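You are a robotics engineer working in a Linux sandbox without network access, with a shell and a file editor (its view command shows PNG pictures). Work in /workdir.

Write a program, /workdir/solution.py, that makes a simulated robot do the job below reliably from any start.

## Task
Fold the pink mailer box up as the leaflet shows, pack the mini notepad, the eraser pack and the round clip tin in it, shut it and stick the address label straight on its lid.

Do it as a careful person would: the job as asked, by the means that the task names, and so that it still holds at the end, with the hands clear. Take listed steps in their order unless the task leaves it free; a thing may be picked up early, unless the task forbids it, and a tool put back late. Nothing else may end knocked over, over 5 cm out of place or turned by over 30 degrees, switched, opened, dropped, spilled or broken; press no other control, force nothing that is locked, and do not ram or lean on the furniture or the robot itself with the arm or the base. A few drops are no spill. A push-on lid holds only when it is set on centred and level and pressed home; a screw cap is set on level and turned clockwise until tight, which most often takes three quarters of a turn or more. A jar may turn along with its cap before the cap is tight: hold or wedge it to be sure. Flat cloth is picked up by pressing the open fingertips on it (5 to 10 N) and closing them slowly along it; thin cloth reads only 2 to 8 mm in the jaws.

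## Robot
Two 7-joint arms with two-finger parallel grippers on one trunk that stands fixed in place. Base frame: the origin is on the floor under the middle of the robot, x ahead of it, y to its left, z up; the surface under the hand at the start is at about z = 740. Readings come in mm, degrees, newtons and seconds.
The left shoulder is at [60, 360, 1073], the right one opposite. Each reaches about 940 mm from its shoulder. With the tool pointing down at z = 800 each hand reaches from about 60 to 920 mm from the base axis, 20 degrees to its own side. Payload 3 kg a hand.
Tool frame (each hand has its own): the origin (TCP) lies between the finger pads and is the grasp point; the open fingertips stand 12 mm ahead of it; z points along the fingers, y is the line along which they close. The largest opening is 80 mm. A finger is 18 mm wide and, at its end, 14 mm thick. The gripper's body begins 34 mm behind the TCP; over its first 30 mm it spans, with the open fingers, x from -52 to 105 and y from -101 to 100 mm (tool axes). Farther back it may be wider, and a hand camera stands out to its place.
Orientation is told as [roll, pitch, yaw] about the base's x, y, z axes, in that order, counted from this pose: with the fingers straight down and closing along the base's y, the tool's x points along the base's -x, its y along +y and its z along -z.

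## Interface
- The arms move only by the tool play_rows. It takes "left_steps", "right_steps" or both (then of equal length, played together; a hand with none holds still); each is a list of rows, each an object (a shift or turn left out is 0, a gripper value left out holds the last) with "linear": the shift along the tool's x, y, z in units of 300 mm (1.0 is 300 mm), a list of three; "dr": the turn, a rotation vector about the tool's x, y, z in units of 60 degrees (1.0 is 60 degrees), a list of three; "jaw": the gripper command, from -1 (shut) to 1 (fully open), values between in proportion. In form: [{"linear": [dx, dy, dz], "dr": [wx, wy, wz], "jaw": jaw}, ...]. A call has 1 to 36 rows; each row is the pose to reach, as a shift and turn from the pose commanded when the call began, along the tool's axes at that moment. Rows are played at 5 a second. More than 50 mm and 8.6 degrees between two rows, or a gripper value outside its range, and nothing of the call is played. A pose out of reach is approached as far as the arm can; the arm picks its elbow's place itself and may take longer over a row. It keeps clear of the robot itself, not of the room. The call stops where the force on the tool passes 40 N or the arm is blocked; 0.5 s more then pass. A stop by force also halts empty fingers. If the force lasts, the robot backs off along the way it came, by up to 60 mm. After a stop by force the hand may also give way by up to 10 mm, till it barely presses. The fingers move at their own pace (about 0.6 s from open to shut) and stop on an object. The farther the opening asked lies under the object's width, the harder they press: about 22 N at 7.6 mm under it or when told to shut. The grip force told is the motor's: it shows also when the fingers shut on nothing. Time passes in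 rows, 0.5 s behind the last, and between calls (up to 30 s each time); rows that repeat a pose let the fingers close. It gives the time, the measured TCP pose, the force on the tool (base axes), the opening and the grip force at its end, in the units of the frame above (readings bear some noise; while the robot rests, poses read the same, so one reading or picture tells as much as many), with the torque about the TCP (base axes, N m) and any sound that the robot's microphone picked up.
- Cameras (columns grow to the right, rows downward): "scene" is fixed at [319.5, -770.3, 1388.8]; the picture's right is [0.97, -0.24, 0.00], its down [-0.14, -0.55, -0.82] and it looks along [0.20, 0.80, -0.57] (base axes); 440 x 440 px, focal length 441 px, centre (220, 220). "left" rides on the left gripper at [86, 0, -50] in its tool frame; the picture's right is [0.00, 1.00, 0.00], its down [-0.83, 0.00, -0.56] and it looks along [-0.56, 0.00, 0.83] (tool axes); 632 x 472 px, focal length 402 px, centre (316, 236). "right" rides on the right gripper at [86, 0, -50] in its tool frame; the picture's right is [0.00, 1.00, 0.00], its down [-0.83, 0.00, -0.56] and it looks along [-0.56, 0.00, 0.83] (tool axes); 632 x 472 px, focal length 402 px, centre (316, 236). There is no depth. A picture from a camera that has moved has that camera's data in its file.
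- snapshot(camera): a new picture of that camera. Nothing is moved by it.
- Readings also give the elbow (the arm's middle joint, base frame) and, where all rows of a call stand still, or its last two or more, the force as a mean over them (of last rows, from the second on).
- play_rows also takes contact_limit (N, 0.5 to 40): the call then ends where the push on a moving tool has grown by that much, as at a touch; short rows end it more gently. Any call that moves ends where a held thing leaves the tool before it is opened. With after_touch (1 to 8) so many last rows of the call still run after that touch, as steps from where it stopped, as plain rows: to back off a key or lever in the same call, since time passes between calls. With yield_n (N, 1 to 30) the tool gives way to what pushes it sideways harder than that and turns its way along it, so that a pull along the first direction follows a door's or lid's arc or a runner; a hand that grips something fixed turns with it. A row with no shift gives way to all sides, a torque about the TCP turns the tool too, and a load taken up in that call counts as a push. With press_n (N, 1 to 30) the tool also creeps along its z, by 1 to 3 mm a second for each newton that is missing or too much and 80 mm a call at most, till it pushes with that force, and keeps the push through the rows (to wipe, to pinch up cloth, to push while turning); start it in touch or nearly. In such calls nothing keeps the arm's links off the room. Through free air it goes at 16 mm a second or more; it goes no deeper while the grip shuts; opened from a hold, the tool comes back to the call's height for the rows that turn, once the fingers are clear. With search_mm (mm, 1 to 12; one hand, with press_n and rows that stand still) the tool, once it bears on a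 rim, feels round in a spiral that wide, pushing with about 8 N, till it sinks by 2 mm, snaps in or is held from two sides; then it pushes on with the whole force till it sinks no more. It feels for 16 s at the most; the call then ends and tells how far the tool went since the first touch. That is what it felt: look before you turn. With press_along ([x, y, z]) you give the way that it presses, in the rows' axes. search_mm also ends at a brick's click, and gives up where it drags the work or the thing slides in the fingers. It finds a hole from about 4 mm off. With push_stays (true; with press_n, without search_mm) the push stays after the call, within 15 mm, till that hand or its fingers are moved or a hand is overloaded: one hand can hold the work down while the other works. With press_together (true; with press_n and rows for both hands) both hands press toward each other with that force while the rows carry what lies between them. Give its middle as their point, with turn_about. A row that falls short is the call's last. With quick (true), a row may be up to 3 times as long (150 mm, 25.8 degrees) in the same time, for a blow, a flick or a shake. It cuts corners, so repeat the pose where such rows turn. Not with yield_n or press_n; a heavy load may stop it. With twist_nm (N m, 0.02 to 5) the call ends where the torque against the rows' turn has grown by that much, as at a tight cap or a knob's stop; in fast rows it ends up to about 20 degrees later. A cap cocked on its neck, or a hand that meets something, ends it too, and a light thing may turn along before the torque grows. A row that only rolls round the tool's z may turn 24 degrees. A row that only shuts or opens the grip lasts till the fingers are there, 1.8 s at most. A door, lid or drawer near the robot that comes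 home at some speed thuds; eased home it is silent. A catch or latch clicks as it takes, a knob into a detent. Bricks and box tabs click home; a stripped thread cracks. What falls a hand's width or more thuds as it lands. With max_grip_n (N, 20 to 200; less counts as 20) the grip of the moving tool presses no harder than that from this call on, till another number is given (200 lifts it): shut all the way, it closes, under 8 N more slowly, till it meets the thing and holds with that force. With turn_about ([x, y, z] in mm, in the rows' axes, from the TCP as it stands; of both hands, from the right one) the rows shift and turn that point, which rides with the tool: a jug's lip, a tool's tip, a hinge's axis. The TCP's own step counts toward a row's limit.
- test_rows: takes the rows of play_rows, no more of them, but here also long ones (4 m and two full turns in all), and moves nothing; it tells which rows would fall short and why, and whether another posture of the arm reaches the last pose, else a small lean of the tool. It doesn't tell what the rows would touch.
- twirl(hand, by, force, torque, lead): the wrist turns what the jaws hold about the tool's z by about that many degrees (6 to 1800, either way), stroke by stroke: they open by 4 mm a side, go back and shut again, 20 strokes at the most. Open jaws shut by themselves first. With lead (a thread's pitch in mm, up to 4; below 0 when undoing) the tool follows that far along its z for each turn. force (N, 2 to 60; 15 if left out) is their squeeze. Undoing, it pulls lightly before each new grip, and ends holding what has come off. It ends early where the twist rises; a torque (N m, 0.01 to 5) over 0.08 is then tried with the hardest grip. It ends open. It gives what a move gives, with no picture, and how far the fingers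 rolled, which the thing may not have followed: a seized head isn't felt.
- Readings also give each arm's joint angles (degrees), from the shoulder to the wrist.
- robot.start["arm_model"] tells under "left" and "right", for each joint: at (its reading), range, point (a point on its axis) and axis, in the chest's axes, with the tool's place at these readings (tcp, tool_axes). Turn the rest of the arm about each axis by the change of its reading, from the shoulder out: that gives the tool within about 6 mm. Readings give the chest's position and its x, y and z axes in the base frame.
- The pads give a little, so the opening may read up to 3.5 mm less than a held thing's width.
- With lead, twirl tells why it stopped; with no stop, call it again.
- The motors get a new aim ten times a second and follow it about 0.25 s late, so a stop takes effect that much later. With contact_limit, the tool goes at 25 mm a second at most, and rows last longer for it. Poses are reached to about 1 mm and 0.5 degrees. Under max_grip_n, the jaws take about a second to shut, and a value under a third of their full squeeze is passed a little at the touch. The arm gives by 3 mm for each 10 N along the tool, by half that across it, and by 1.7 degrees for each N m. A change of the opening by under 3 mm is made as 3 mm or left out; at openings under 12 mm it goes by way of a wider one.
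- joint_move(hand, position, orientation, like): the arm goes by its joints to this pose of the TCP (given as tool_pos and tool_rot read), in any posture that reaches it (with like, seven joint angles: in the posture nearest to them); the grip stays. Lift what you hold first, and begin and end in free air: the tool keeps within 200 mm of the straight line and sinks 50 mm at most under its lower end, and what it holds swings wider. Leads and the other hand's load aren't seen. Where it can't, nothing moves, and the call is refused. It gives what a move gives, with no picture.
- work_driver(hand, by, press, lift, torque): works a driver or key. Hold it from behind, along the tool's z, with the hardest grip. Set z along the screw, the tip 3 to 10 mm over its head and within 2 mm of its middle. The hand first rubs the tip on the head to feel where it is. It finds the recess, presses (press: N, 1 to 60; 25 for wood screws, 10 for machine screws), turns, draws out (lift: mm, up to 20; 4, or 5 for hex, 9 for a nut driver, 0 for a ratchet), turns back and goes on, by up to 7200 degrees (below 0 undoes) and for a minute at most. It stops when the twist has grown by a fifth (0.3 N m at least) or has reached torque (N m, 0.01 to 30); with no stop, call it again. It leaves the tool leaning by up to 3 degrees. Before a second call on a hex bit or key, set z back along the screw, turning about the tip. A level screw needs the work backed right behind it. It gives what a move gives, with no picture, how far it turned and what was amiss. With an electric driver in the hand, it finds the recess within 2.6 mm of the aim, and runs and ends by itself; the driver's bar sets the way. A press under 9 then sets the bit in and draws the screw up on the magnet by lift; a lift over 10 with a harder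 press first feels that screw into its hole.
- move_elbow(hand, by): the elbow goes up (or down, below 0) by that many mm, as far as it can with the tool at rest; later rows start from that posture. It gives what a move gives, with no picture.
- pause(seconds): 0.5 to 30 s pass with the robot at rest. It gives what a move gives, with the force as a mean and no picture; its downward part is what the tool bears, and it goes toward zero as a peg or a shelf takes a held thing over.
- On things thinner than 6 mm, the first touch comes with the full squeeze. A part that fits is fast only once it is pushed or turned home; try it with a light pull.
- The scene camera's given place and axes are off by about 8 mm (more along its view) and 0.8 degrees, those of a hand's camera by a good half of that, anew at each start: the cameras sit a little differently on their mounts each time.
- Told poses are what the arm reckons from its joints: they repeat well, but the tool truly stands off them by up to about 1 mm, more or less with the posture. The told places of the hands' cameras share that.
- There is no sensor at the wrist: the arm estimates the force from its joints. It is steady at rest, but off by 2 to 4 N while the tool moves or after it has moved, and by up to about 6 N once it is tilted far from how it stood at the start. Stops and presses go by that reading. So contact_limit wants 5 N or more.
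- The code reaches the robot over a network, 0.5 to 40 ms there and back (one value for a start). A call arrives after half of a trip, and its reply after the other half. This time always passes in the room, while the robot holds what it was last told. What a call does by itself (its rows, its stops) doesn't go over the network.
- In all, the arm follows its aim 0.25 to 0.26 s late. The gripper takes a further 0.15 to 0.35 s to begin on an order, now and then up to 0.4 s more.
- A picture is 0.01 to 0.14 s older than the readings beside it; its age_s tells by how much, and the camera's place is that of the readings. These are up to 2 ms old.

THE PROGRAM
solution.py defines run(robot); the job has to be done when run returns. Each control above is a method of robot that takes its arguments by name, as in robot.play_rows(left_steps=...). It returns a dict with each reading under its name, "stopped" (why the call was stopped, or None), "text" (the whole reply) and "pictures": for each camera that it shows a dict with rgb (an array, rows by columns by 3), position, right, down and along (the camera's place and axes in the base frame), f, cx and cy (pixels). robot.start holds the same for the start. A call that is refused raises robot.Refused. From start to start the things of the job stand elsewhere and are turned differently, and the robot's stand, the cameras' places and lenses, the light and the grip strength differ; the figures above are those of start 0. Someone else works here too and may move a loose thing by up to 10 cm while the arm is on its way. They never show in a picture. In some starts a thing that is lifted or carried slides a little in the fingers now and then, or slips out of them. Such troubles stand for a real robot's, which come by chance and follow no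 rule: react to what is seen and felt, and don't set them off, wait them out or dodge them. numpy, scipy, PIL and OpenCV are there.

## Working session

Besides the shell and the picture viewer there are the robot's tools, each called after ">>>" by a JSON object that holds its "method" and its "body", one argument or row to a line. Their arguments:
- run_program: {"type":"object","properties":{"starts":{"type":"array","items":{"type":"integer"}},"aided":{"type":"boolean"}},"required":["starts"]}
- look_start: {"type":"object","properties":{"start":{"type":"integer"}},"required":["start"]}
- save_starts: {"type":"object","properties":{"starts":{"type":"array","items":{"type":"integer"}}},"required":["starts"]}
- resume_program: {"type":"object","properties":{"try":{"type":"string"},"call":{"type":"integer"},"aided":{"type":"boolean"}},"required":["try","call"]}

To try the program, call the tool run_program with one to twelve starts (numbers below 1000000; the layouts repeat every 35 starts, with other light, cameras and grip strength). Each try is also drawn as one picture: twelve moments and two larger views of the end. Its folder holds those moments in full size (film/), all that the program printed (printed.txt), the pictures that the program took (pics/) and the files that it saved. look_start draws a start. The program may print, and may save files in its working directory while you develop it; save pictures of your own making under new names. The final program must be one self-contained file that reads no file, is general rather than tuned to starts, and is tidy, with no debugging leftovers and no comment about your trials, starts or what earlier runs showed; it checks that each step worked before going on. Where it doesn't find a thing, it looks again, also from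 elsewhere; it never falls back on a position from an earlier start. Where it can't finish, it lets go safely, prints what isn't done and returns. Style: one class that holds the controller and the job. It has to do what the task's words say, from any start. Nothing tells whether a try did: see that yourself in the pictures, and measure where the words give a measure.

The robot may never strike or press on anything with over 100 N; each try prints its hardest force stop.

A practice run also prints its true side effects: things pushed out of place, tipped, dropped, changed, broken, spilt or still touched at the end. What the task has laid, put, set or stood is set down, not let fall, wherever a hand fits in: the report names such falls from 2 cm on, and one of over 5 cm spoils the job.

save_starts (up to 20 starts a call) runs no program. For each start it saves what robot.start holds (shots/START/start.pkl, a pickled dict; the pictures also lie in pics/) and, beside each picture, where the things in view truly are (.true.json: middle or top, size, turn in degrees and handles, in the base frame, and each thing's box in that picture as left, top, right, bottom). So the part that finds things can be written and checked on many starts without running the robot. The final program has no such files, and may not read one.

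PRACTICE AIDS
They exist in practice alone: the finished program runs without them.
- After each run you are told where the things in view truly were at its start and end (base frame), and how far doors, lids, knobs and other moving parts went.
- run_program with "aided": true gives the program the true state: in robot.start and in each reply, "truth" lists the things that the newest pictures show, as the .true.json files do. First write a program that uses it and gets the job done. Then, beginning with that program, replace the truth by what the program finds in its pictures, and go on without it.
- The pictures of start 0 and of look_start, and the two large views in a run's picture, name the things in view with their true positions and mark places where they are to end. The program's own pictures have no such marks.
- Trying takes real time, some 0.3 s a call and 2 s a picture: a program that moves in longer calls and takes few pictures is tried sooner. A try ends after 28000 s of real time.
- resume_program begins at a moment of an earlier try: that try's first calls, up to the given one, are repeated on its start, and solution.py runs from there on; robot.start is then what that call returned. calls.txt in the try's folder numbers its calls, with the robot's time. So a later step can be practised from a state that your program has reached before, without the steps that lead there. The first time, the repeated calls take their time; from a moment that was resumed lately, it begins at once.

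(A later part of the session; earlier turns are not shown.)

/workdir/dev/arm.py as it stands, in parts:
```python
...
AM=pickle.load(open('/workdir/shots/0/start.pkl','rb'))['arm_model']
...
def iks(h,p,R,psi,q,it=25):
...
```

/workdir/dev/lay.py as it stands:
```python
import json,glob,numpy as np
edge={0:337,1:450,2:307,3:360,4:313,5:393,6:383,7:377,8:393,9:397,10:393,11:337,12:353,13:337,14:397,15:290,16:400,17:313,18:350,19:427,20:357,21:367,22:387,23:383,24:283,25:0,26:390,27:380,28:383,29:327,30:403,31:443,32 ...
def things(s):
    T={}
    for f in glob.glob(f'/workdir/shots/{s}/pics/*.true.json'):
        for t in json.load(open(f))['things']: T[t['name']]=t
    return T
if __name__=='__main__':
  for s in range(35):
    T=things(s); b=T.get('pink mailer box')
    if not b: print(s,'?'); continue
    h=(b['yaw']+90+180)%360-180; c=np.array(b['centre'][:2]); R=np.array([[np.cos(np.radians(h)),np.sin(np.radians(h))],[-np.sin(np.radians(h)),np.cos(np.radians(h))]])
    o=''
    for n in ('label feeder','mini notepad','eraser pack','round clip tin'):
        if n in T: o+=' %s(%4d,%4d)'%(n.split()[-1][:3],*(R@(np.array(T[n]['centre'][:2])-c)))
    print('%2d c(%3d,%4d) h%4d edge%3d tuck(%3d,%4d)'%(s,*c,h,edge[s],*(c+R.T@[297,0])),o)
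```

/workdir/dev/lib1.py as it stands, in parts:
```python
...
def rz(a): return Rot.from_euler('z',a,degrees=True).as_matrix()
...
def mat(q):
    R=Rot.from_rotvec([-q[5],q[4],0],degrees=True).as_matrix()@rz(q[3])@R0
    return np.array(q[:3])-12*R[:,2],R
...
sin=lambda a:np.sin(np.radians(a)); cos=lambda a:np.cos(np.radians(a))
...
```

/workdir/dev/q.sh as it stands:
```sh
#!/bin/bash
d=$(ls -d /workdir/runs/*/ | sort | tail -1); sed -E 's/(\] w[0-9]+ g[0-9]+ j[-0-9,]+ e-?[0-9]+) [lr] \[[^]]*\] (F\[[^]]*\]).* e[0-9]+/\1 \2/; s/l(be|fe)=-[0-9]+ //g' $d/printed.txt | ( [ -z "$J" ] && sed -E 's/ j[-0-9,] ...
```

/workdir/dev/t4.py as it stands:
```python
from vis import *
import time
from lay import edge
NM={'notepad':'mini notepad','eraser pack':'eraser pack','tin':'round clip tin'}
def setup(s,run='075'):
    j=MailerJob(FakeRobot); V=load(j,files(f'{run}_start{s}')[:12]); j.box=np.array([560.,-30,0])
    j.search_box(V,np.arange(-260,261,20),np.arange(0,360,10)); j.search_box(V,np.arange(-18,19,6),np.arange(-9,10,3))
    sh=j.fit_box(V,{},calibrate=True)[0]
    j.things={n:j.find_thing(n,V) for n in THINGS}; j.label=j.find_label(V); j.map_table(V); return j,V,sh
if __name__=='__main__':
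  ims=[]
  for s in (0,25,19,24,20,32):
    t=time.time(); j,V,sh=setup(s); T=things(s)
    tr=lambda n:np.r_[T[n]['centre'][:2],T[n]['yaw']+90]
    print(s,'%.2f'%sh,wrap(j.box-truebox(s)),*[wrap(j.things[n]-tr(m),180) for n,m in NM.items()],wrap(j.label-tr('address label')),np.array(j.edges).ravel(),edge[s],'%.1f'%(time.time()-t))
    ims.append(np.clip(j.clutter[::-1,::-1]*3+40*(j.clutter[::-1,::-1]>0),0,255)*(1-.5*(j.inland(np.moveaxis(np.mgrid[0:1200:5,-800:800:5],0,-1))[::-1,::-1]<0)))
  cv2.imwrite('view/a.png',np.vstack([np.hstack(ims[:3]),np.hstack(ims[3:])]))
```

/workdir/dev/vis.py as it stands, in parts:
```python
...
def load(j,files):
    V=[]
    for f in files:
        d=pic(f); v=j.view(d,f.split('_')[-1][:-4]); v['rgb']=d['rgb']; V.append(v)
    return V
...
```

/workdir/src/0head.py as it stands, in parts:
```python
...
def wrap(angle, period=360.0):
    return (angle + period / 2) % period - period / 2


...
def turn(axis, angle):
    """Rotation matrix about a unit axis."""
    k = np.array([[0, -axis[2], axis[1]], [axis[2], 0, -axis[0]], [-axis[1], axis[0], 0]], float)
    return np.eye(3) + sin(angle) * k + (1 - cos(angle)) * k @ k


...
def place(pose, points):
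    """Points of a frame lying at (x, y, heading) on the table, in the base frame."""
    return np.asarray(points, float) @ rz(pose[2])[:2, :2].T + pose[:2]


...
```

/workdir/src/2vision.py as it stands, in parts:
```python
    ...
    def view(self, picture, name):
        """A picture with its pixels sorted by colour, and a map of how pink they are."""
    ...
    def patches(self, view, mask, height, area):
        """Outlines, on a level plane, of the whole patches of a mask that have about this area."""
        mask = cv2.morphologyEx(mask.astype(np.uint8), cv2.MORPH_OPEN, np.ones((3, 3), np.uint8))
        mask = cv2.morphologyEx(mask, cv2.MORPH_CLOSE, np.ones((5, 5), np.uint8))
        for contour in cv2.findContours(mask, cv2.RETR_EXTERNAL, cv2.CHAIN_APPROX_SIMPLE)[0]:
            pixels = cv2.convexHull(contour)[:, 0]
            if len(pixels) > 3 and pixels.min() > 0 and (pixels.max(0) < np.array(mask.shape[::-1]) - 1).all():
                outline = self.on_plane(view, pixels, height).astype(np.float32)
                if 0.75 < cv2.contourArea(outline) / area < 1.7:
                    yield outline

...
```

View /workdir/view/a.png

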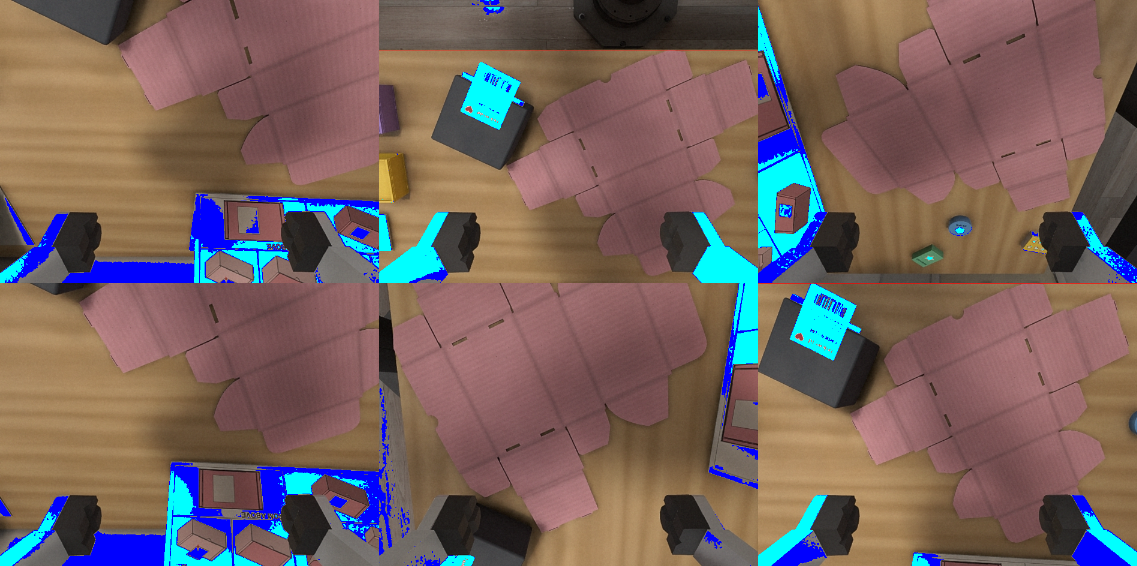

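```bash
cd /workdir; python - <<'E'
s=open('src/2vision.py').read()
a=s.index('        mask = cv2.morphologyEx(mask.astype(np.uint8), cv2.MORPH_OPEN'); b=s.index('        for contour in cv2.findContours(mask')
s=s[:a]+'''        mask = cv2.morphologyEx(mask.astype(np.uint8), cv2.MORPH_OPEN, np.ones((2, 2), np.uint8), anchor=(0, 0))
        mask = ndimage.binary_fill_holes(cv2.morphologyEx(mask, cv2.MORPH_CLOSE, np.ones((5, 5), np.uint8)))
        size = 1 + 2 * min(int(6 * view["f"] / (view["position"][2] - TABLE - height)), 15)
        disc = cv2.getStructuringElement(cv2.MORPH_ELLIPSE, (size, size))
        mask = cv2.morphologyEx(mask.astype(np.uint8), cv2.MORPH_OPEN, disc)
'''+s[b:]
s=s.replace('''        mask = cv2.morphologyEx(mask.astype(np.uint8), cv2.MORPH_OPEN, np.ones((2, 2), np.uint8), anchor=(0, 0))
        mask = ndimage.binary_fill_holes(cv2.morphologyEx(mask, cv2.MORPH_CLOSE, np.ones((5, 5), np.uint8)))
''','''        mask = cv2.medianBlur(mask.astype(np.uint8), 3)
        mask = ndimage.binary_fill_holes(cv2.morphologyEx(mask, cv2.MORPH_CLOSE, np.ones((5, 5), np.uint8)))
''')
open('src/2vision.py','w').write(s)
E
python dev/t4.py; cat runs/0[2-7]*/printed.txt | grep '^   |' | sed -E 's/[-0-9.]+/N/g; s/(left|right) hand/H/' | sort | uniq -c | sort -rn | cut -c1-230 | head -24; python - <<'E'
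import pickle,glob,re
S={}
for f in glob.glob('/workdir/runs/0[3-7]*/log.pkl'):
    for r in pickle.load(open(f,'rb')):
        if r.get('stopped'): S[re.sub(r'[-\d.]+','N',str(r['stopped']))]=r['stopped']
for v in S.values(): print(repr(v)[:200])
E
```

```text
0 0.94 [-0.5 -0.3 -0.2] [-1.1 -0.4  0.4] [-0.9 -0.4  0.4] [ 0.5 -0.9 46.6] [ 1.4 -0.2 -0.1] [   0.5  344.   -89.5 -394. ] 337 7.0
25 0.93 [-0.1  1.6 -0.1] [ 0.7  0.2 -0.3] [ 3.  -0.6 -0.3] [  1.1   0.8 -40.8] [-1.2  0.2 -1. ] [ 44.5 245.  -45.5  95. ] 0 7.2
19 0.94 [ 0.5 -0.4 -0.3] [ 1.7 -1.3  0.5] [-1.6 -1.  -0.2] [ -2.7  -0.5 -80.7] [ 1.2 -1.2 -0. ] [   0.  443.  -90. -298.] 427 6.2
24 0.94 [-1.2  0.1  0.4] [-1.1  0.1 -0.2] [-0.9 -0.3  0.4] [-2.   0.8 47.5] [-0.1  0.9  0.3] [   0.  293.  -90. -403.] 283 6.3
20 0.95 [0.7 0.3 0.3] [0.3 1.2 0.7] [-0.1  0.4  0.4] [ 0.   1.1 38. ] [1.3 0.3 0.3] [   0.  347.  -90. -352.] 357 6.5
32 0.96 [ 0.   0.5 -0.3] [2.4 0.1 0.3] [ 0.1  0.2 -0.7] [ 1.2  0.1 82.8] [ 0.9 -0.3 -0.3] [   0.  443.  -90. -403.] 470 6.2
     49    | H out of reach, approached as far as the arm can: row N (row N: joint N, N at its end (N is at the shoulder); short by N mm and N degrees)
     30    | stopped in row N (H): the force on the tool changed by as much as was asked; the commanded pose now lies on the row's line, as far along as the tool got
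     27    | stopped in row N (H): the force on the tool passed its limit at N N (the readings are from after the stop); the commanded pose is now the measured one
      9    | H out of reach, approached as far as the arm can: row N (row N: the arm would meet the other arm; short by N mm and N degrees)
      5    | stopped in row N (H): the held thing left the tool; the commanded pose is now the measured one
      4    | the left wrist leant on something, up to N N
      3    | heard: click, click
      3    | H out of reach, approached as far as the arm can: row N (row N: the arm would meet the robot's body; short by N mm and N degrees)
      2    | stopped in row N (H): the force on the tool passed its limit at N N (the readings are from after the stop) (hand on the other arm); the commanded pose is now the measured one
      1    | the right forearm leant on something, up to N N
      1    | the left forearm leant on something, up to N N
      1    | stopped in row N (H): the arm was blocked (forearm on something outside); the commanded pose is now the measured one
      1    | hardest press of base, trunk or arm so far: N N
'stopped in row 6 (left hand): the force on the tool passed its limit at 40 N (the readings are from after the stop); the commanded pose is now the measured one'
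"stopped in row 9 (left hand): the force on the tool changed by as much as was asked; the commanded pose now lies on the row's line, as far along as the tool got"
'stopped in row 6 (right hand): the held thing left the tool; the commanded pose is now the measured one'
"stopped in row 10 (right hand): the force on the tool changed by as much as was asked; the commanded pose now lies on the row's line, as far along as the tool got"
'stopped in row 3 (right hand): the force on the tool passed its limit at 40 N (the readings are from after the stop); the commanded pose is now the measured one'
'stopped in row 2 (left hand): the force on the tool passed its limit at 40 N (the readings are from after the stop) (hand on the other arm); the commanded pose is now the measured one'
'stopped in row 9 (right hand): the force on the tool passed its limit at 42 N (the readings are from after the stop) (hand on the other arm); the commanded pose is now the measured one'
'stopped in row 11 (right hand): the arm was blocked (forearm on something outside); the commanded pose is now the measured one'[ WARN:0@39.750] global loadsave.cpp:1063 imwrite_ Unsupported depth image for selected encoder is fallbacked to CV_8U.
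```

```bash
cd /workdir; f=$(grep -l "Fk" runs/0*/solution.py | tail -1); echo $f $(grep -l "Fk" runs/0*/solution.py | wc -l); sed -n '/^def run/,$p' $f | cut -c1-260 | head -40; sed -E 's/ j[-0-9,]+ e[0-9]+//' $(dirname $f)/printed.txt | cut -c1-150 | head -24
```

```text
runs/020_start0/solution.py 4
def run(robot):
    b=B(robot); b.snap(); b.truebox(); W=b.W; h='right'
    def fw():
        for c in ('scene','right','left'):
            if 'pink mailer box front wall' in b.truth(): return b.truth()['pink mailer box front wall']['now']
            b.snap(c)
    def Fk(t,rho,r,g,dz=0):
        P=np.array([-56.5-r*cos(t)+1.5*sin(t),1.5+r*sin(t)+1.5*cos(t)])+g/2*np.array([-cos(rho),-sin(rho)])
        return W(P[0],-30,P[1]+.5+dz,90,-rho,0)
    t0=fw(); print(t0); r=28; rho=90-t0
    up=np.r_[-sin(rho),0,cos(rho),0,0,0]
    b.go(h,Fk(t0,rho,r,13)+50*up,jaw=28); b.go(h,Fk(t0,rho,r,13),step=15,hold=1)
    b.go(h,Fk(90-rho,rho,r,3,-1),jaw=0,step=3,hold=3)
    b.go(h,*[Fk(t,90-t,r,3,-2) for t in np.linspace(90-rho,120,8)[1:]],hold=1); fw(); b.show('120',h); print(b.last['right_wrist_torque'])
    for k in range(4):
        b.last=robot.pause(seconds=7); print(b.last['t'],b.last['right_wrist_torque'],b.last['right_wrist_force'])
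    b.go(h,*[Fk(t,90-t,r,3,0) for t in np.linspace(120,85,6)[1:]],hold=1); b.show('back',h)
    b.go(h,b.cmd[h],jaw=50,hold=2)
    q=b.cmd[h]; b.go(h,q-65*np.r_[mat(q)[1][:,2],0,0,0]); b.snap(); t0=fw(); b.show('free',h); b.truebox()
    b.go2({'left':[W(170,70,100,-90,0,10),W(170,70,10,-90,0,10)],h:[W(-110,-40,110,0,0,-10),W(-110,-40,55,0,0,-10)]},jaw={'left':70,h:0})
    b.go('left',W(170,70,-1.5,-90,0,10),step=4); b.show('hold','left')
    def P(t,r=52): return W(-56.5-r*cos(t)-1.5*sin(t)-9,-40,1.5+r*sin(t)-1.5*cos(t)+3,0,0,-10)
    for end,wait in ((150,0),(165,0),(178,0),(178,5)):
        b.go(h,*[P(t) for t in np.linspace(70,end,12)],hold=1+5*wait); fw(); b.show('to %d'%end,h,'left')
        b.go(h,*[P(t) for t in np.linspace(end,70,8)[1:]]); b.snap(); fw(); b.show('free',h)
        b.last=robot.pause(seconds=3); b.snap(); fw(); b.show('wait',h)
72.0
124.6 120 r [-42 -30 25.8 90 30 0] F[-2.5 1.2 6.0] w3 g22 fw=120 box[436 -7.0 741],-11,0
[-0.49, -0.31, 0.6]
132.1 [-0.51, -0.3, 0.61] [-2.3, 1.9, 6.4]
139.7 [-0.44, -0.34, 0.56] [-2.4, 2.0, 6.3]
147.2 [-0.38, -0.34, 0.47] [-3.1, 1.8, 4.3]
154.7 [-0.36, -0.34, 0.48] [-3.2, 1.8, 4.3]
157.1 back r [-58 -29.6 30 90 -5.0 0] F[-1.1 1.7 -0.6] w3 g23 fw=85 box[437 -7.0 742],-11,0
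159.9 free r [-64 -30 95 90 -4.8 0] F[-0.9 1.4 -1.1] w50 g0 fw=72 box[437 -7.0 742],-11,0
165.4 hold l [171 70 4.4 -90 -0 10.1] F[-4.4 1.7 11.0] w70 g1 fw=72 box[437 -7.0 742],-11,0
168.6 to 150 r [-23.4 -40 36 -0 0.3 -10.0] F[-10.6 0.7 10.4] w0 g18 l [172 71 4.7 -90 -0 10.1] F[2.0 1.6 8.8] w70 g0 fw=141 lfe=-6 rfe=-6 box[439 -8.0
170.5 free r [-85 -40 53 -0 0 -10.1] F[0 1.5 -0.4] w0 g17 fw=77 box[439 -8.0 742],-11,0
174.1 wait r [-85 -40 53 -0 0.3 -10.1] F[0 1.5 -0] w0 g18 fw=76 box[439 -8.0 742],-11,0
   | stopped in row 13 (right hand): the force on the tool passed its limit at 45 N (the readings are from after the stop); the commanded pose is now 
177.2 to 165 r [-20.0 -40 37 -0 -0.4 -10.1] F[-3.1 0.7 4.3] w2 g0 l [173 70 4.9 -90 -0 10.1] F[1.0 0 -0.3] w70 g0 fw=138 lfe=-4 rfe=-4 box[445 -11.0 7
179.2 free r [-85 -40 51 -0 0 -10.1] F[0 1.5 -0.9] w0 g0 fw=79 box[446 -11.0 742],-9,0
182.7 wait r [-85 -40 50 -0 0 -10.1] F[-0 1.6 -0.9] w0 g0 fw=79 box[446 -11.0 742],-9,0
   | stopped in row 12 (right hand): the force on the tool passed its limit at 47 N (the readings are from after the stop); the commanded pose is now 
185.6 to 178 r [-18.6 -40 34 0 -0.4 -10.0] F[-1.3 1.5 5.1] w0 g0 l [173 71 4.8 -90 -0 10.1] F[0.7 1.7 1.7] w70 g0 fw=136 rfe=-2 box[451 -13.0 741],-9,
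187.5 free r [-85 -40 50 0 0 -10.1] F[-1.1 1.0 -0.8] w0 g0 fw=79 box[451 -13.0 742],-8,0
191.1 wait r [-85 -40 50 0 0 -10.1] F[-1.0 0.9 -0.8] w0 g0 fw=79 box[451 -13.0 742],-8,0
   | stopped in row 13 (right hand): the force on the tool passed its limit at 51 N (the readings are from after the stop); the commanded pose is now 
194.1 to 178 r [-16.9 -39 28.5 0 -0.6 -10.0] F[-2.5 0 5.2] w0 g0 l [173 71 4.8 -90 0 10.1] F[-0 1.7 2.0] w70 g0 fw=136 box[457 -16.0 741],-7,0
196.0 free r [-85 -39 51 0 0 -10.1] F[-0.9 0.9 1.0] w0 g0 fw=80 box[459 -17.0 742],-6,0
```

```bash
cd /workdir; for f in $(grep -l "Fk" runs/0*/solution.py | head -3); do echo == $f; sed -n '/^def run/,$p' $f | grep -v -E "def fw|for c in|return b.truth|b.snap\(c\)|def Fk|P=np|return W\(P" | cut -c1-230 | head -22; sed -E 's/ j[-0-9,]+ e[0-9]+//' $(dirname $f)/printed.txt | cut -c1-130 | head -12; done
```

```text
== runs/014_start0/solution.py
def run(robot):
    b=B(robot); b.truebox(); W=b.W; h='right'
    b.go(h,W(0,0,150,90),W(0,0,15,90),jaw=80)
    b.go(h,W(0,0,-4,90),step=8,hold=1); b.show('down',h)
    b.box=np.array([421.,-8,0])
    b.go(h,W(0,0,-4,90),step=10,ang=2,hold=1); b.snap(); b.show('drag',h)
    b.go(h,W(0,0,40,90)); b.truebox()
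    def G(t,rho,r): f=90-rho-t; return (68.8-r)*sin(f)+3*cos(f)
    t0=0
    for k,(rho,r) in enumerate(((18,8),(25,15),(25,26),(20,30))):
        if k==3: rho=90-t0
        g=G(t0,rho,r)
        up=np.r_[-sin(rho),0,cos(rho),0,0,0]
        b.go(h,Fk(t0,rho,r,g+16)+50*up,jaw=g+16)
        b.go(h,Fk(t0,rho,r,g+16,-1.5 if k==0 else 0),step=15,hold=1); b.show('in',h)
        b.go(h,Fk(t0,rho,r,g,-1.5),jaw=max(0,g-3),step=3,hold=2); b.show('shut',h)
        for d0,d1 in((0,rho+5),(rho+5,rho+30)):
            b.go(h,*[Fk(t0+d,rho-d,r,g,-2) for d in np.linspace(d0,d1,6)[1:]],hold=2); b.snap(); b.show('to %.0f'%(t0+d1),h)
        if b.last['stopped']: return
        d=d1-30
        b.go(h,*[Fk(t0+e,rho-e,r,g,-1) for e in np.linspace(d1,d,6)[1:]],hold=1); b.show('back',h)
        b.go(h,b.cmd[h]+[0,0,3,0,0,0],jaw=g+25,hold=2)
5.1 down r [0.4 0 3.3 90 0 0] F[-6.1 -3.9 18.1] w80 g0 box[461 -8.0 741],-10,0
6.8 drag r [4.4 1.0 3.2 89 -0 -0] F[6.2 1.6 13.9] w79 g0 box[442 -7.0 741],-7,0
10.8 in r [-100 -29.7 -8.4 90 -18.2 0] F[-1.3 0 1.8] w75 g0 box[442 -7.0 742],-8,0
12.3 shut r [-93 -29.7 -5.8 90 -18.3 -0] F[-2.6 2.3 2.7] w57 g1 box[443 -7.0 741],-8,0
14.2 to 23 r [-93 -29.9 7.7 90 4.9 -0] F[-2.4 2.3 0] w56 g0 box[447 -8.0 742],-8,0
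16.2 to 48 r [-86 -29.4 24.0 90 29.7 -0] F[-2.1 -0.9 1.2] w56 g0 box[447 -7.0 742],-8,0
17.9 back r [-93 -29.6 5.5 90 0 -0] F[-1.3 1.8 0] w56 g0 box[447 -8.0 742],-8,0
Traceback (most recent call last):
== runs/018_start0/solution.py
def run(robot):
    b=B(robot); b.truebox(); W=b.W; h='right'
    b.go(h,W(318,0,150,0),W(318,0,15,0),jaw=80)
    b.go(h,W(318,0,1.8,0),W(276,0,1.8,0),step=8,hold=1); b.show('push',h)
    b.go(h,W(280,0,60,0),W(0,-30,100,90)); b.snap(); b.truebox(); b.show('free',h)
    def G(t,rho,r): f=90-rho-t; return (68.8-r)*sin(f)+3*cos(f)
    t0=0
    for k,(rho,r) in enumerate(((30,6),(30,22),(25,30),(20,30))):
        if k>=2: rho=90-t0
        g=G(t0,rho,r)
        up=np.r_[-sin(rho),0,cos(rho),0,0,0]
        b.go(h,Fk(t0,rho,r,g+20)+50*up,jaw=g+20)
        b.go(h,Fk(t0,rho,r,g+20,3 if k==0 else 0),step=15,hold=1); b.show('in',h)
        b.go(h,Fk(t0,rho,r,g,3 if k==0 else 0),jaw=max(0,g),step=3,hold=2); b.show('shut',h)
        b.go(h,Fk(t0,rho,r,g,-6 if k==0 else -2),step=3,hold=1); b.show('press',h)
        b.go(h,b.cmd[h],jaw=max(0,g-3.5),hold=2); b.show('tight',h)
        for d0,d1 in((0,15),(15,30),(30,45),(45,rho+30)) if k==0 else ((0,rho+5),(rho+5,rho+30)):
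            b.go(h,*[Fk(t0+d,rho-d,r,g,-6 if k==0 else -2) for d in np.linspace(d0,d1,5)[1:]],hold=2); b.snap(); b.show('to %.0f'%(t0+d1),h)
            if b.last['stopped']: return
        d=d1-30
        b.go(h,*[Fk(t0+e,rho-e,r,g,-1) for e in np.linspace(d1,d,6)[1:]],hold=1); b.show('back',h)
        b.go(h,b.cmd[h]+[0,0,5,0,0,0],hold=1)
5.1 push r [276 0 2.2 0 -0 -0] F[-1.7 1.9 0.4] w80 g0 box[430 -3.0 742],-10,0
8.7 free r [32 -30 101 90 -0 -0] F[-1.4 1.8 0] w80 g0 box[430 -3.0 742],-10,0
11.8 in r [-95 -30 -12.1 90 -29.9 -0] F[-0.7 1.7 -1.4] w76 g0 box[430 -3.0 742],-10,0
13.5 shut r [-86 -30 -6.8 90 -29.9 -0] F[-0.4 1.1 -0] w56 g0 box[429 -2.0 742],-10,0
14.8 press r [-86 -29.7 -11.7 90 -31 -0] F[-2.8 -2.4 12.7] w57 g2 box[429 -2.0 742],-10,0
16.2 tight r [-85 -29.7 -11.3 90 -31 -0] F[0 -3.0 14.5] w54 g5 box[429 -2.0 742],-10,0
17.9 to 15 r [-88 -29.5 -4.1 90 -15.8 -0] F[-1.3 -3.2 11.0] w54 g3 fw=5 box[429 -2.0 742],-10,0
19.7 to 30 r [-88 -29.2 4.0 90 -0.8 -0] F[-1.4 -1.9 7.1] w54 g3 fw=20 box[429 -2.0 741],-10,0
21.4 to 45 r [-86 -29.2 12.0 90 13.9 -0] F[-4.2 -0.5 9.0] w52 g1 fw=36 box[429 -2.0 741],-10,0
23.2 to 60 r [-82 -29.2 20.7 90 29.0 -0] F[-3.0 -0 15.6] w51 g0 fw=52 box[429 -2.0 741],-10,0
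25.0 back r [-89 -29.9 5.7 90 0 0] F[-0.6 1.6 -0.4] w52 g0 fw=23 box[429 -3.0 742],-10,0
27.9 free r [-93 -31 66 90 0 0] F[-0.3 1.8 -1.2] w80 g0 fw=23 box[429 -3.0 742],-10,0
== runs/019_start0/solution.py
def run(robot):
    b=B(robot); b.snap(); b.truebox(); W=b.W; h='right'
    def G(t,rho,r): f=90-rho-t; return max(3,(68.8-r)*sin(f)+3*cos(f)-5)
    t0=fw(); print(t0)
    for k,(rho,r,end,wait) in enumerate(((35,26,90,0),(35,28,105,0),(35,28,120,0),(30,28,120,5),(25,28,130,0))):
        rho=min(rho,90-t0)
        g=G(t0,rho,r)
        up=np.r_[-sin(rho),0,cos(rho),0,0,0]
        b.go(h,Fk(t0,rho,r,g+10)+50*up,jaw=g+25)
        b.go(h,Fk(t0,rho,r,g+10),step=15,hold=1)
        b.go(h,Fk(90-rho,rho,r,3,-1),jaw=0,step=3,hold=3); fw(); b.show('shut',h)
        b.go(h,*[Fk(t,90-t,r,3,-2) for t in np.linspace(90-rho,end,8)[1:]],hold=2+5*wait); fw(); b.show('to %.0f'%end,h)
        if b.last['stopped']: return
        b.go(h,*[Fk(t,90-t,r,3,0) for t in np.linspace(end,end-35,6)[1:]],hold=1); b.show('back',h)
        b.go(h,b.cmd[h],jaw=50,hold=2)
        q=b.cmd[h]; b.go(h,q-55*np.r_[mat(q)[1][:,2],0,0,0]); b.snap(); t0=fw(); b.show('free',h)
        b.last=robot.pause(seconds=3); b.show('wait',h)
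        b.snap(); b.truebox()
22.8
34.4 shut r [-72 -29.4 23.4 90 -35 0] F[-1.5 2.0 3.5] w3 g22 fw=53 box[430 -3.0 741],-10,0
36.7 to 90 r [-56 -29.4 29.1 90 -0.4 0] F[-4.3 1.3 7.2] w3 g22 fw=89 box[430 -3.0 741],-10,0
39.1 back r [-71 -29.9 24.0 90 -35 -0] F[2.2 1.2 2.2] w3 g22 fw=54 box[430 -4.0 742],-10,0
41.7 free r [-103 -29.8 69 90 -35 0] F[2.5 2.2 -0] w50 g0 fw=44 box[430 -4.0 742],-11,0
45.3 wait r [-103 -29.8 68 90 -35 0] F[2.2 2.1 0] w50 g0 fw=44 box[430 -4.0 742],-11,0
50.0 shut r [-73 -29.2 24.5 90 -35 0] F[0.5 1.4 2.0] w3 g22 fw=54 box[431 -4.0 741],-11,0
53.7 to 105 r [-49 -29.5 29.0 90 14.8 0] F[-3.9 -0.5 6.1] w3 g22 fw=105 box[431 -4.0 741],-11,0
56.1 back r [-66 -29.8 28.4 90 -20.3 0] F[-0 0.7 -1.0] w3 g22 fw=70 box[430 -5.0 742],-11,0
58.7 free r [-85 -29.8 80 90 -20.0 0] F[-0.7 3.0 -1.0] w50 g0 fw=52 box[430 -5.0 742],-11,0
62.3 wait r [-85 -29.8 80 90 -20.0 0] F[-1.5 3.0 -0.9] w50 g0 fw=52 box[430 -5.0 742],-11,0
66.5 shut r [-73 -29.5 24.3 90 -35 0] F[-0.7 1.2 1.0] w3 g22 fw=55 box[430 -5.0 742],-11,0
```

```bash
cd /workdir; cat > dev/t5.py <<'E'
from vis import *
import arm
from lib1 import mat
lo,hi=np.array(arm.AM['right']['range']).T
def margin(p,R,psi):
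    q=np.array([0,20,0,110,0,70,0.]); p0,R0_=mat(np.array([630,-400,930,0,0,0.])); q=arm.iks('right',p0,R0_,psi,q)[0]
    rv=Rotation.from_matrix(R@R0_.T).as_rotvec()
    for k in np.linspace(0,1,5)[1:]: q,e=arm.iks('right',p0+(p-p0)*k,Rotation.from_rotvec(rv*k).as_matrix()@R0_,psi,q,8)
    m=np.minimum(q-lo,hi-q); return (m.min() if e<1 else -99),m.argmin()+1
if __name__=='__main__':
  print('fork lean35 (x of tip; y)')
  for y in(-160,-80,0,80):
    print(y,*['%d:%.0f/%d'%(x,*margin(*mat(np.array([x,y,735,90+h,-35*cos(h),-35*sin(h)])),psi)) for psi in(0,-30) for h in(0,) for x in(270,300,330,360)])
  O=[(35,0,1),(35,0,-1),(50,0,1),(50,0,-1),(45,40,1),(45,40,-1),(45,-40,1),(45,-40,-1)]
  print(O)
  for s in (0,2,4,12,13,20,22,24,27,28,8,25,19):
    t=things(s).get('address label')
    if not t: continue
    h=wrap(t['yaw']+90); o=[]
    for ta,ga,sg in O:
        R=rz(h)@mat(np.array([0,0,0,90*sg,ta-90,0]))[1]@turn((0,1,0),ga*sg); tip=np.r_[place(np.r_[t['centre'][:2],h],(-35,0)),815]
        o.append('/'.join('%3.0f'%margin(tip-12*R[:,2],R,psi)[0] for psi in(-30,0,30)))
    print('%2d'%s,t['centre'][:2],'%3d'%h,' |'.join(o))
E
python dev/t5.py
```

```text
fork lean35 (x of tip; y)
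-160 270:11/4 300:14/4 330:17/4 360:21/4 270:7/4 300:10/4 330:13/4 360:16/4
-80 270:20/4 300:23/4 330:25/4 360:28/4 270:17/4 300:19/4 330:22/4 360:25/4
0 270:30/4 300:32/4 330:35/4 360:37/4 270:29/4 300:30/4 330:33/4 360:35/4
80 270:42/4 300:43/4 330:45/4 360:48/4 270:41/4 300:43/4 330:45/4 360:47/4
[(35, 0, 1), (35, 0, -1), (50, 0, 1), (50, 0, -1), (45, 40, 1), (45, 40, -1), (45, -40, 1), (45, -40, -1)]
 0 [624.0, -355.0] -14  12/ 10/-31 |-110/-42/-29 | 32/ 21/  6 |-91/-53/  8 | 44/ 45/ 43 |-89/-90/ -9 |-70/ -9/  8 | 38/ 36/ 32
 2 [381.0, -371.0] -16  -9/ -6/-46 |-121/-44/-46 | -4/  1/-21 |-106/-41/-21 |  8/  8/  6 |-111/-110/  2 |-77/-26/-10 |  1/ -3/ -6
 4 [404.0, -464.0]  26 -94/-25/-42 | 10/  8/  6 |-99/-40/-29 |  2/  9/  6 |-18/-11/-60 |-85/-21/-26 |  9/-13/-24 | 24/ 27/ 29
12 [450.0, -398.0]  16 -49/-54/-31 |-99/  6/  3 |-24/-54/-17 |-105/ 12/  8 |  3/  6/ 11 |-91/-45/-56 | -6/-13/-16 | 18/ 21/ 22
13 [444.0, -475.0] -20 -11/-10/-26 |-115/-22/-21 |  8/-10/ -8 |-99/-22/  1 | 13/ 15/ 15 |-100/-106/-107 |-92/-18/ -8 | 15/ 12/ 10
20 [424.0, -368.0] -27  -1/  3/-99 |-124/-62/-59 |  3/  8/-34 |-110/-61/-34 | 20/ 19/ 16 |-110/-104/ -8 |-51/-54/ -2 |  6/  1/ -2
22 [457.0, -329.0]  -3  -6/ -3/-27 |-116/-29/-27 | 10/ -2/ -8 |-101/-30/ -4 | 15/ 16/ 15 |-102/-105/-116 |-83/-19/ -6 | 14/ 11/  8
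24 [389.0, -393.0]  40 -103/-22/-45 |  6/  5/  3 |-99/-41/-32 |-99/  5/  3 |-26/-17/-60 |-85/-15/-24 |  8/-15/-27 | 21/ 24/ 27
27 [471.0, -381.0] -19   5/  9/-39 |-118/-44/-39 | 11/ 13/-13 |-103/-45/-13 | 21/ 21/ 19 |-103/-103/ -3 |-65/-20/ -2 | 15/ 10/  7
28 [506.0, -353.0]  21 -43/-50/-27 |-99/ 15/ 11 |-16/-54/-13 |-101/ 22/ 16 | 12/ 15/ 20 |-88/-38/-56 |-99/ -9/-11 | 26/ 28/ 29
 8 [492.0, -337.0]   2 -12/-14/-25 |-115/-18/-15 |  9/-14/ -7 |-97/-18/  6 | 17/ 18/ 20 |-97/-104/-102 |-97/-15/ -6 | 20/ 18/ 16
25 [868.0, -317.0]  16 -24/-99/  2 |-99/ 30/ 28 | 38/ 37/ 35 | -6/ 39/ 41 | 42/ 49/ 42 |-60/-68/-99 | 36/ 29/ 28 | 36/ 42/ 36
19 [723.0, -440.0]  25 -80/-13/-14 | 46/ 45/ 36 | 25/ -6/  2 | 25/ 54/ 54 | 16/ 15/ -9 |-72/-47/-33 | 26/ 13/  8 | 47/ 55/ 46
```

```bash
cd /workdir; for r in 055 056 057 058 060 062 063 064 065 066 067 068 069 070 071; do echo -n "$r: "; tail -2 runs/${r}_start0/solution.py | head -1 | sed 's/^ *//' | cut -c1-420; done; grep -E "back1|free|nudged" runs/05[0-8]*/printed.txt | sed -E 's/ j[-0-9,]+ e[0-9]+//g; s/ [lr] \[[^]]*\] F\[[^]]*\] w[0-9]+ g[0-9]+//g' | cut -c6-130 | head -8; grep -h back1 runs/0[2-4]*/printed.txt | sed -E 's/ j[-0-9,]+ e[0-9]+//g; s/ [lr] \[[^]]*\] F\[[^]]*\] w[0-9]+ g[0-9]+//g' | head -3
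```

```text
055: b.side2(-1)
056: b.latch(-1)
057: b.latch(-1)
058: b.latch(-1)
060: b.ridgehold(-1); b.ear(1,-1,150,.25); b.ear(1,1,150,.25); b.side(1)
062: b.home('right'); b.ridgehold(-1); b.ear(1,-1,150,.25); b.ear(1,1,150,.25); b.side(1)
063: b.home('right'); b.go('right',b.W(-30,-300,250),b.W(-30,-250,130)); b.swing('right',-30); b.ridgehold(-1); b.ear(1,-1,150,.25); b.ear(1,1,150,.25); b.side(1)
064: b.park('round clip tin',700,300); b.park('mini notepad',610,330); b.go('left',b.W(-10,280,130)); b.swing('left',65); b.side(1)
065: b.park('mini notepad',610,330); b.go('left',b.W(-10,280,130)); b.swing('left',65); b.side(1)
066: b.go('left',[480,330,900,0,0,0]); b.park('mini notepad',610,330); b.go('left',b.W(-10,280,130)); b.swing('left',65); b.side(1)
067: b.go('left',[480,330,900,0,0,0]); b.park('mini notepad',610,330); b.go('left',b.W(-10,280,130)); b.swing('left',65); b.side(1)
068: b.pack('mini notepad',0,34); b.pack('eraser pack',27,-33,90,14,8); b.pack('round clip tin',-22,-33); b.go('left',b.W(-20,260,140)); b.swing('left',15); b.ridgehold(-1); b.go('left',b.S(1,80,220,140)); b.wing(1); b.unwing(1); b.ridgepress(1); b.go('right',b.W(-15,-118,90),b.W(-15,-260,140)); b.swing('right',15); b.go('right',b.S(-1,80,220,140)); b.wing(-1); b.tuck(); b.unwing(-1); b.ridgepress(-1); b.shut()
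069: b.rest('right',0); b.rest('left',0); b.pack('mini notepad',0,34); b.pack('eraser pack',27,-33,90,14,8); b.pack('round clip tin',-22,-33); b.rest('left',10); b.go('right',b.W(-30,-290,150)); b.ridgehold(-1); b.go('left',b.W(80,290,170),b.S(1,80,220,140)); b.wing(1); b.unwing(1); b.ridgepress(1); b.go('right',b.W(-15,-118,90)); b.rest('right',10); b.go('right',b.W(80,-290,190),b.S(-1,80,220,150)); b.wing(-1); b.tuck();
070: b.go('left',b.W(80,290,170),b.S(1,80,220,140)); b.wing(1); b.unwing(1); b.ridgepress(1); b.go('right',b.W(-15,-108,90)); b.go('right',b.W(-15,-290,150),b.W(80,-290,190),b.S(-1,80,220,150)); b.wing(-1); b.tuck(); b.unwing(-1); b.ridgepress(-1); b.shut()
071: b.go('left',b.T(-5,170,80),b.T(-5,260,80),step=15); b.unwing(-1); b.look(); b.show('rest'); b.ridgepress(-1); b.shut()
154.4 back1 bw=24 fw=72 box[436 -8.0 741],-11,0
```

```bash
cd /workdir && ls . src dev && cat src/0head.py
```

```text
.:
__pycache__
dev
pics
runs
shots
solution.py
src
start0
view

dev:
arm.py
chk2.py
chkear.py
cl.py
col.py
geo.py
job1.py
lay.py
lib0.py
lib1.py
maps.py
mk.sh
mont.py
optear.py
optear2.py
optear3.py
ortho.py
ov.py
p.sh
post.py
post2.py
q.sh
sheet.py
t1.py
t2.py
t3.py
t4.py
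t5.py
tr.py
vis.py

src:
0head.py
2vision.py
"""Folds a mailer box from its flat blank, packs three things in it, shuts it and labels it.

Lengths are in mm, angles in degrees, forces in N.

Box frame: origin on the table under the middle of the box's floor, x towards the lid, y to the left.
Hand pose: (x, y, z, yaw, lean_x, lean_y[, opening]); x, y, z is the point between the fingertips, and
the lean tells by how much and which way the wrist stands off the vertical above that point.
A side is +1 (left) or -1 (right).
"""
import cv2
import numpy as np
from scipy import ndimage
from scipy.spatial.transform import Rotation

TABLE = 740.0
HAND = {1: "left", -1: "right"}
FINGERS_DOWN = np.diag([-1.0, 1.0, -1.0])

# Colours as (log red/green, log blue/green), relative to the table's wood.
COLOURS = {"wood": (0.0, 0.0), "card": (0.13, 0.40), "grey": (-0.19, 0.35), "violet": (0.05, 0.85),
           "notepad": (0.0, -0.55), "eraser pack": (-0.62, 0.11), "tin": (-0.58, 0.60)}
THINGS = {"notepad": (72.0, 50.0), "eraser pack": (62.0, 42.0), "tin": (49.0, 49.0)}


def sin(angle):
    return np.sin(np.radians(angle))


def cos(angle):
    return np.cos(np.radians(angle))


def wrap(angle, period=360.0):
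    return (angle + period / 2) % period - period / 2


def unit(angle):
    return np.stack([cos(angle), sin(angle)], -1)


def turn(axis, angle):
    """Rotation matrix about a unit axis."""
    k = np.array([[0, -axis[2], axis[1]], [axis[2], 0, -axis[0]], [-axis[1], axis[0], 0]], float)
    return np.eye(3) + sin(angle) * k + (1 - cos(angle)) * k @ k


def rz(angle):
    return turn((0, 0, 1), angle)


def rotation(vector):
    angle = np.linalg.norm(vector)
    return turn(np.asarray(vector) / angle, angle) if angle > 1e-9 else np.eye(3)


def place(pose, points):
    """Points of a frame lying at (x, y, heading) on the table, in the base frame."""
    return np.asarray(points, float) @ rz(pose[2])[:2, :2].T + pose[:2]


def rectangle(x0, x1, y0, y1):
    return [(x0, y0), (x1, y0), (x1, y1), (x0, y1)]


def mirrored(half):
    return half + [(x, -y) for x, y in half[::-1]]


def along_outline(corners, step):
    """Evenly spread points on a closed outline, and the direction of the outline at each."""
    corners = np.asarray(corners, float)
    points, directions = [], []
    for a, b in zip(corners, np.roll(corners, -1, 0)):
        length = np.linalg.norm(b - a)
        count = int(round(length / step))
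        points += [a + (b - a) * (k + 0.5) / count for k in range(count)]
        directions += [(b - a) / length] * count
    return np.array(points), np.array(directions)


def blank_panels():
    """name: (parent, point on the crease, direction away from the parent, outline in the flat blank)."""
    panels = {
        "floor": (None, None, None, rectangle(-56.4, 56.4, -93.2, 93.2)),
        "front": ("floor", (-56.5, 0), (-1, 0), mirrored([(-56.5, 90), (-125.7, 90), (-125.7, 11), (-119, 7.7),
                                                          (-115.4, 3)])),
        "back": ("floor", (56.4, 0), (1, 0), rectangle(56.4, 125.4, -90, 90)),
        "lid": ("back", (125.4, 0), (1, 0), rectangle(125.4, 234.9, -83, 83)),
        "tuck": ("lid", (234.9, 0), (1, 0), mirrored([(234.9, 78), (279, 78), (291, 72), (297.6, 59)]))}
    ear = np.array([(59.5, 90), (123.7, 90), (121.7, 118), (107.5, 142.7), (63, 142.7), (59.5, 139)])
    wing = [(127, 83), (228.5, 83), (207.5, 142.3), (174, 142.3), (158, 131), (144.7, 118.7), (135, 106), (129, 93)]
    inner = [(-54, 169.1), (54, 169.1), (51, 236), (41, 236), (38.5, 239), (20.5, 239), (18, 236),
             (-18, 236), (-20.5, 239), (-38.5, 239), (-41, 236), (-51, 236)]
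    for side, name in HAND.items():
        for part, parent, crease, outline in (
                ("back ear", "back", 90, ear), ("front ear", "front", 90, ear * (-1, 1)),
                ("wall", "floor", 93.2, rectangle(-58, 58, 93.2, 162.3)),
                ("ridge", name + " wall", 162.3, rectangle(-55, 55, 162.3, 169.1)),
                ("inner wall", name + " ridge", 169.1, inner),
                ("wing", "lid", 83, wing)):
            panels[f"{name} {part}"] = (parent, (0, side * crease), (0, side), np.array(outline) * (1, side))
    return {name: (*panel[:3], np.array(panel[3], float)) for name, panel in panels.items()}


PANELS = blank_panels()


class MailerJob:
    """The controller of both arms, what the cameras tell about the table, and the steps of the job."""

    def __init__(self, robot):
        self.robot = robot
        self.reading = robot.start
        self.arm_model = robot.start["arm_model"]
        self.aim = {}
        self.box = np.zeros(3)
        self.folds = dict.fromkeys(list(PANELS)[1:], 0.0)
        self.camera_error = {name: np.zeros(6) for name in HAND.values()}
        self.wood = {}
        self.things = {}
        self.label = None
        self.edges = None
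        self.clutter = None
```

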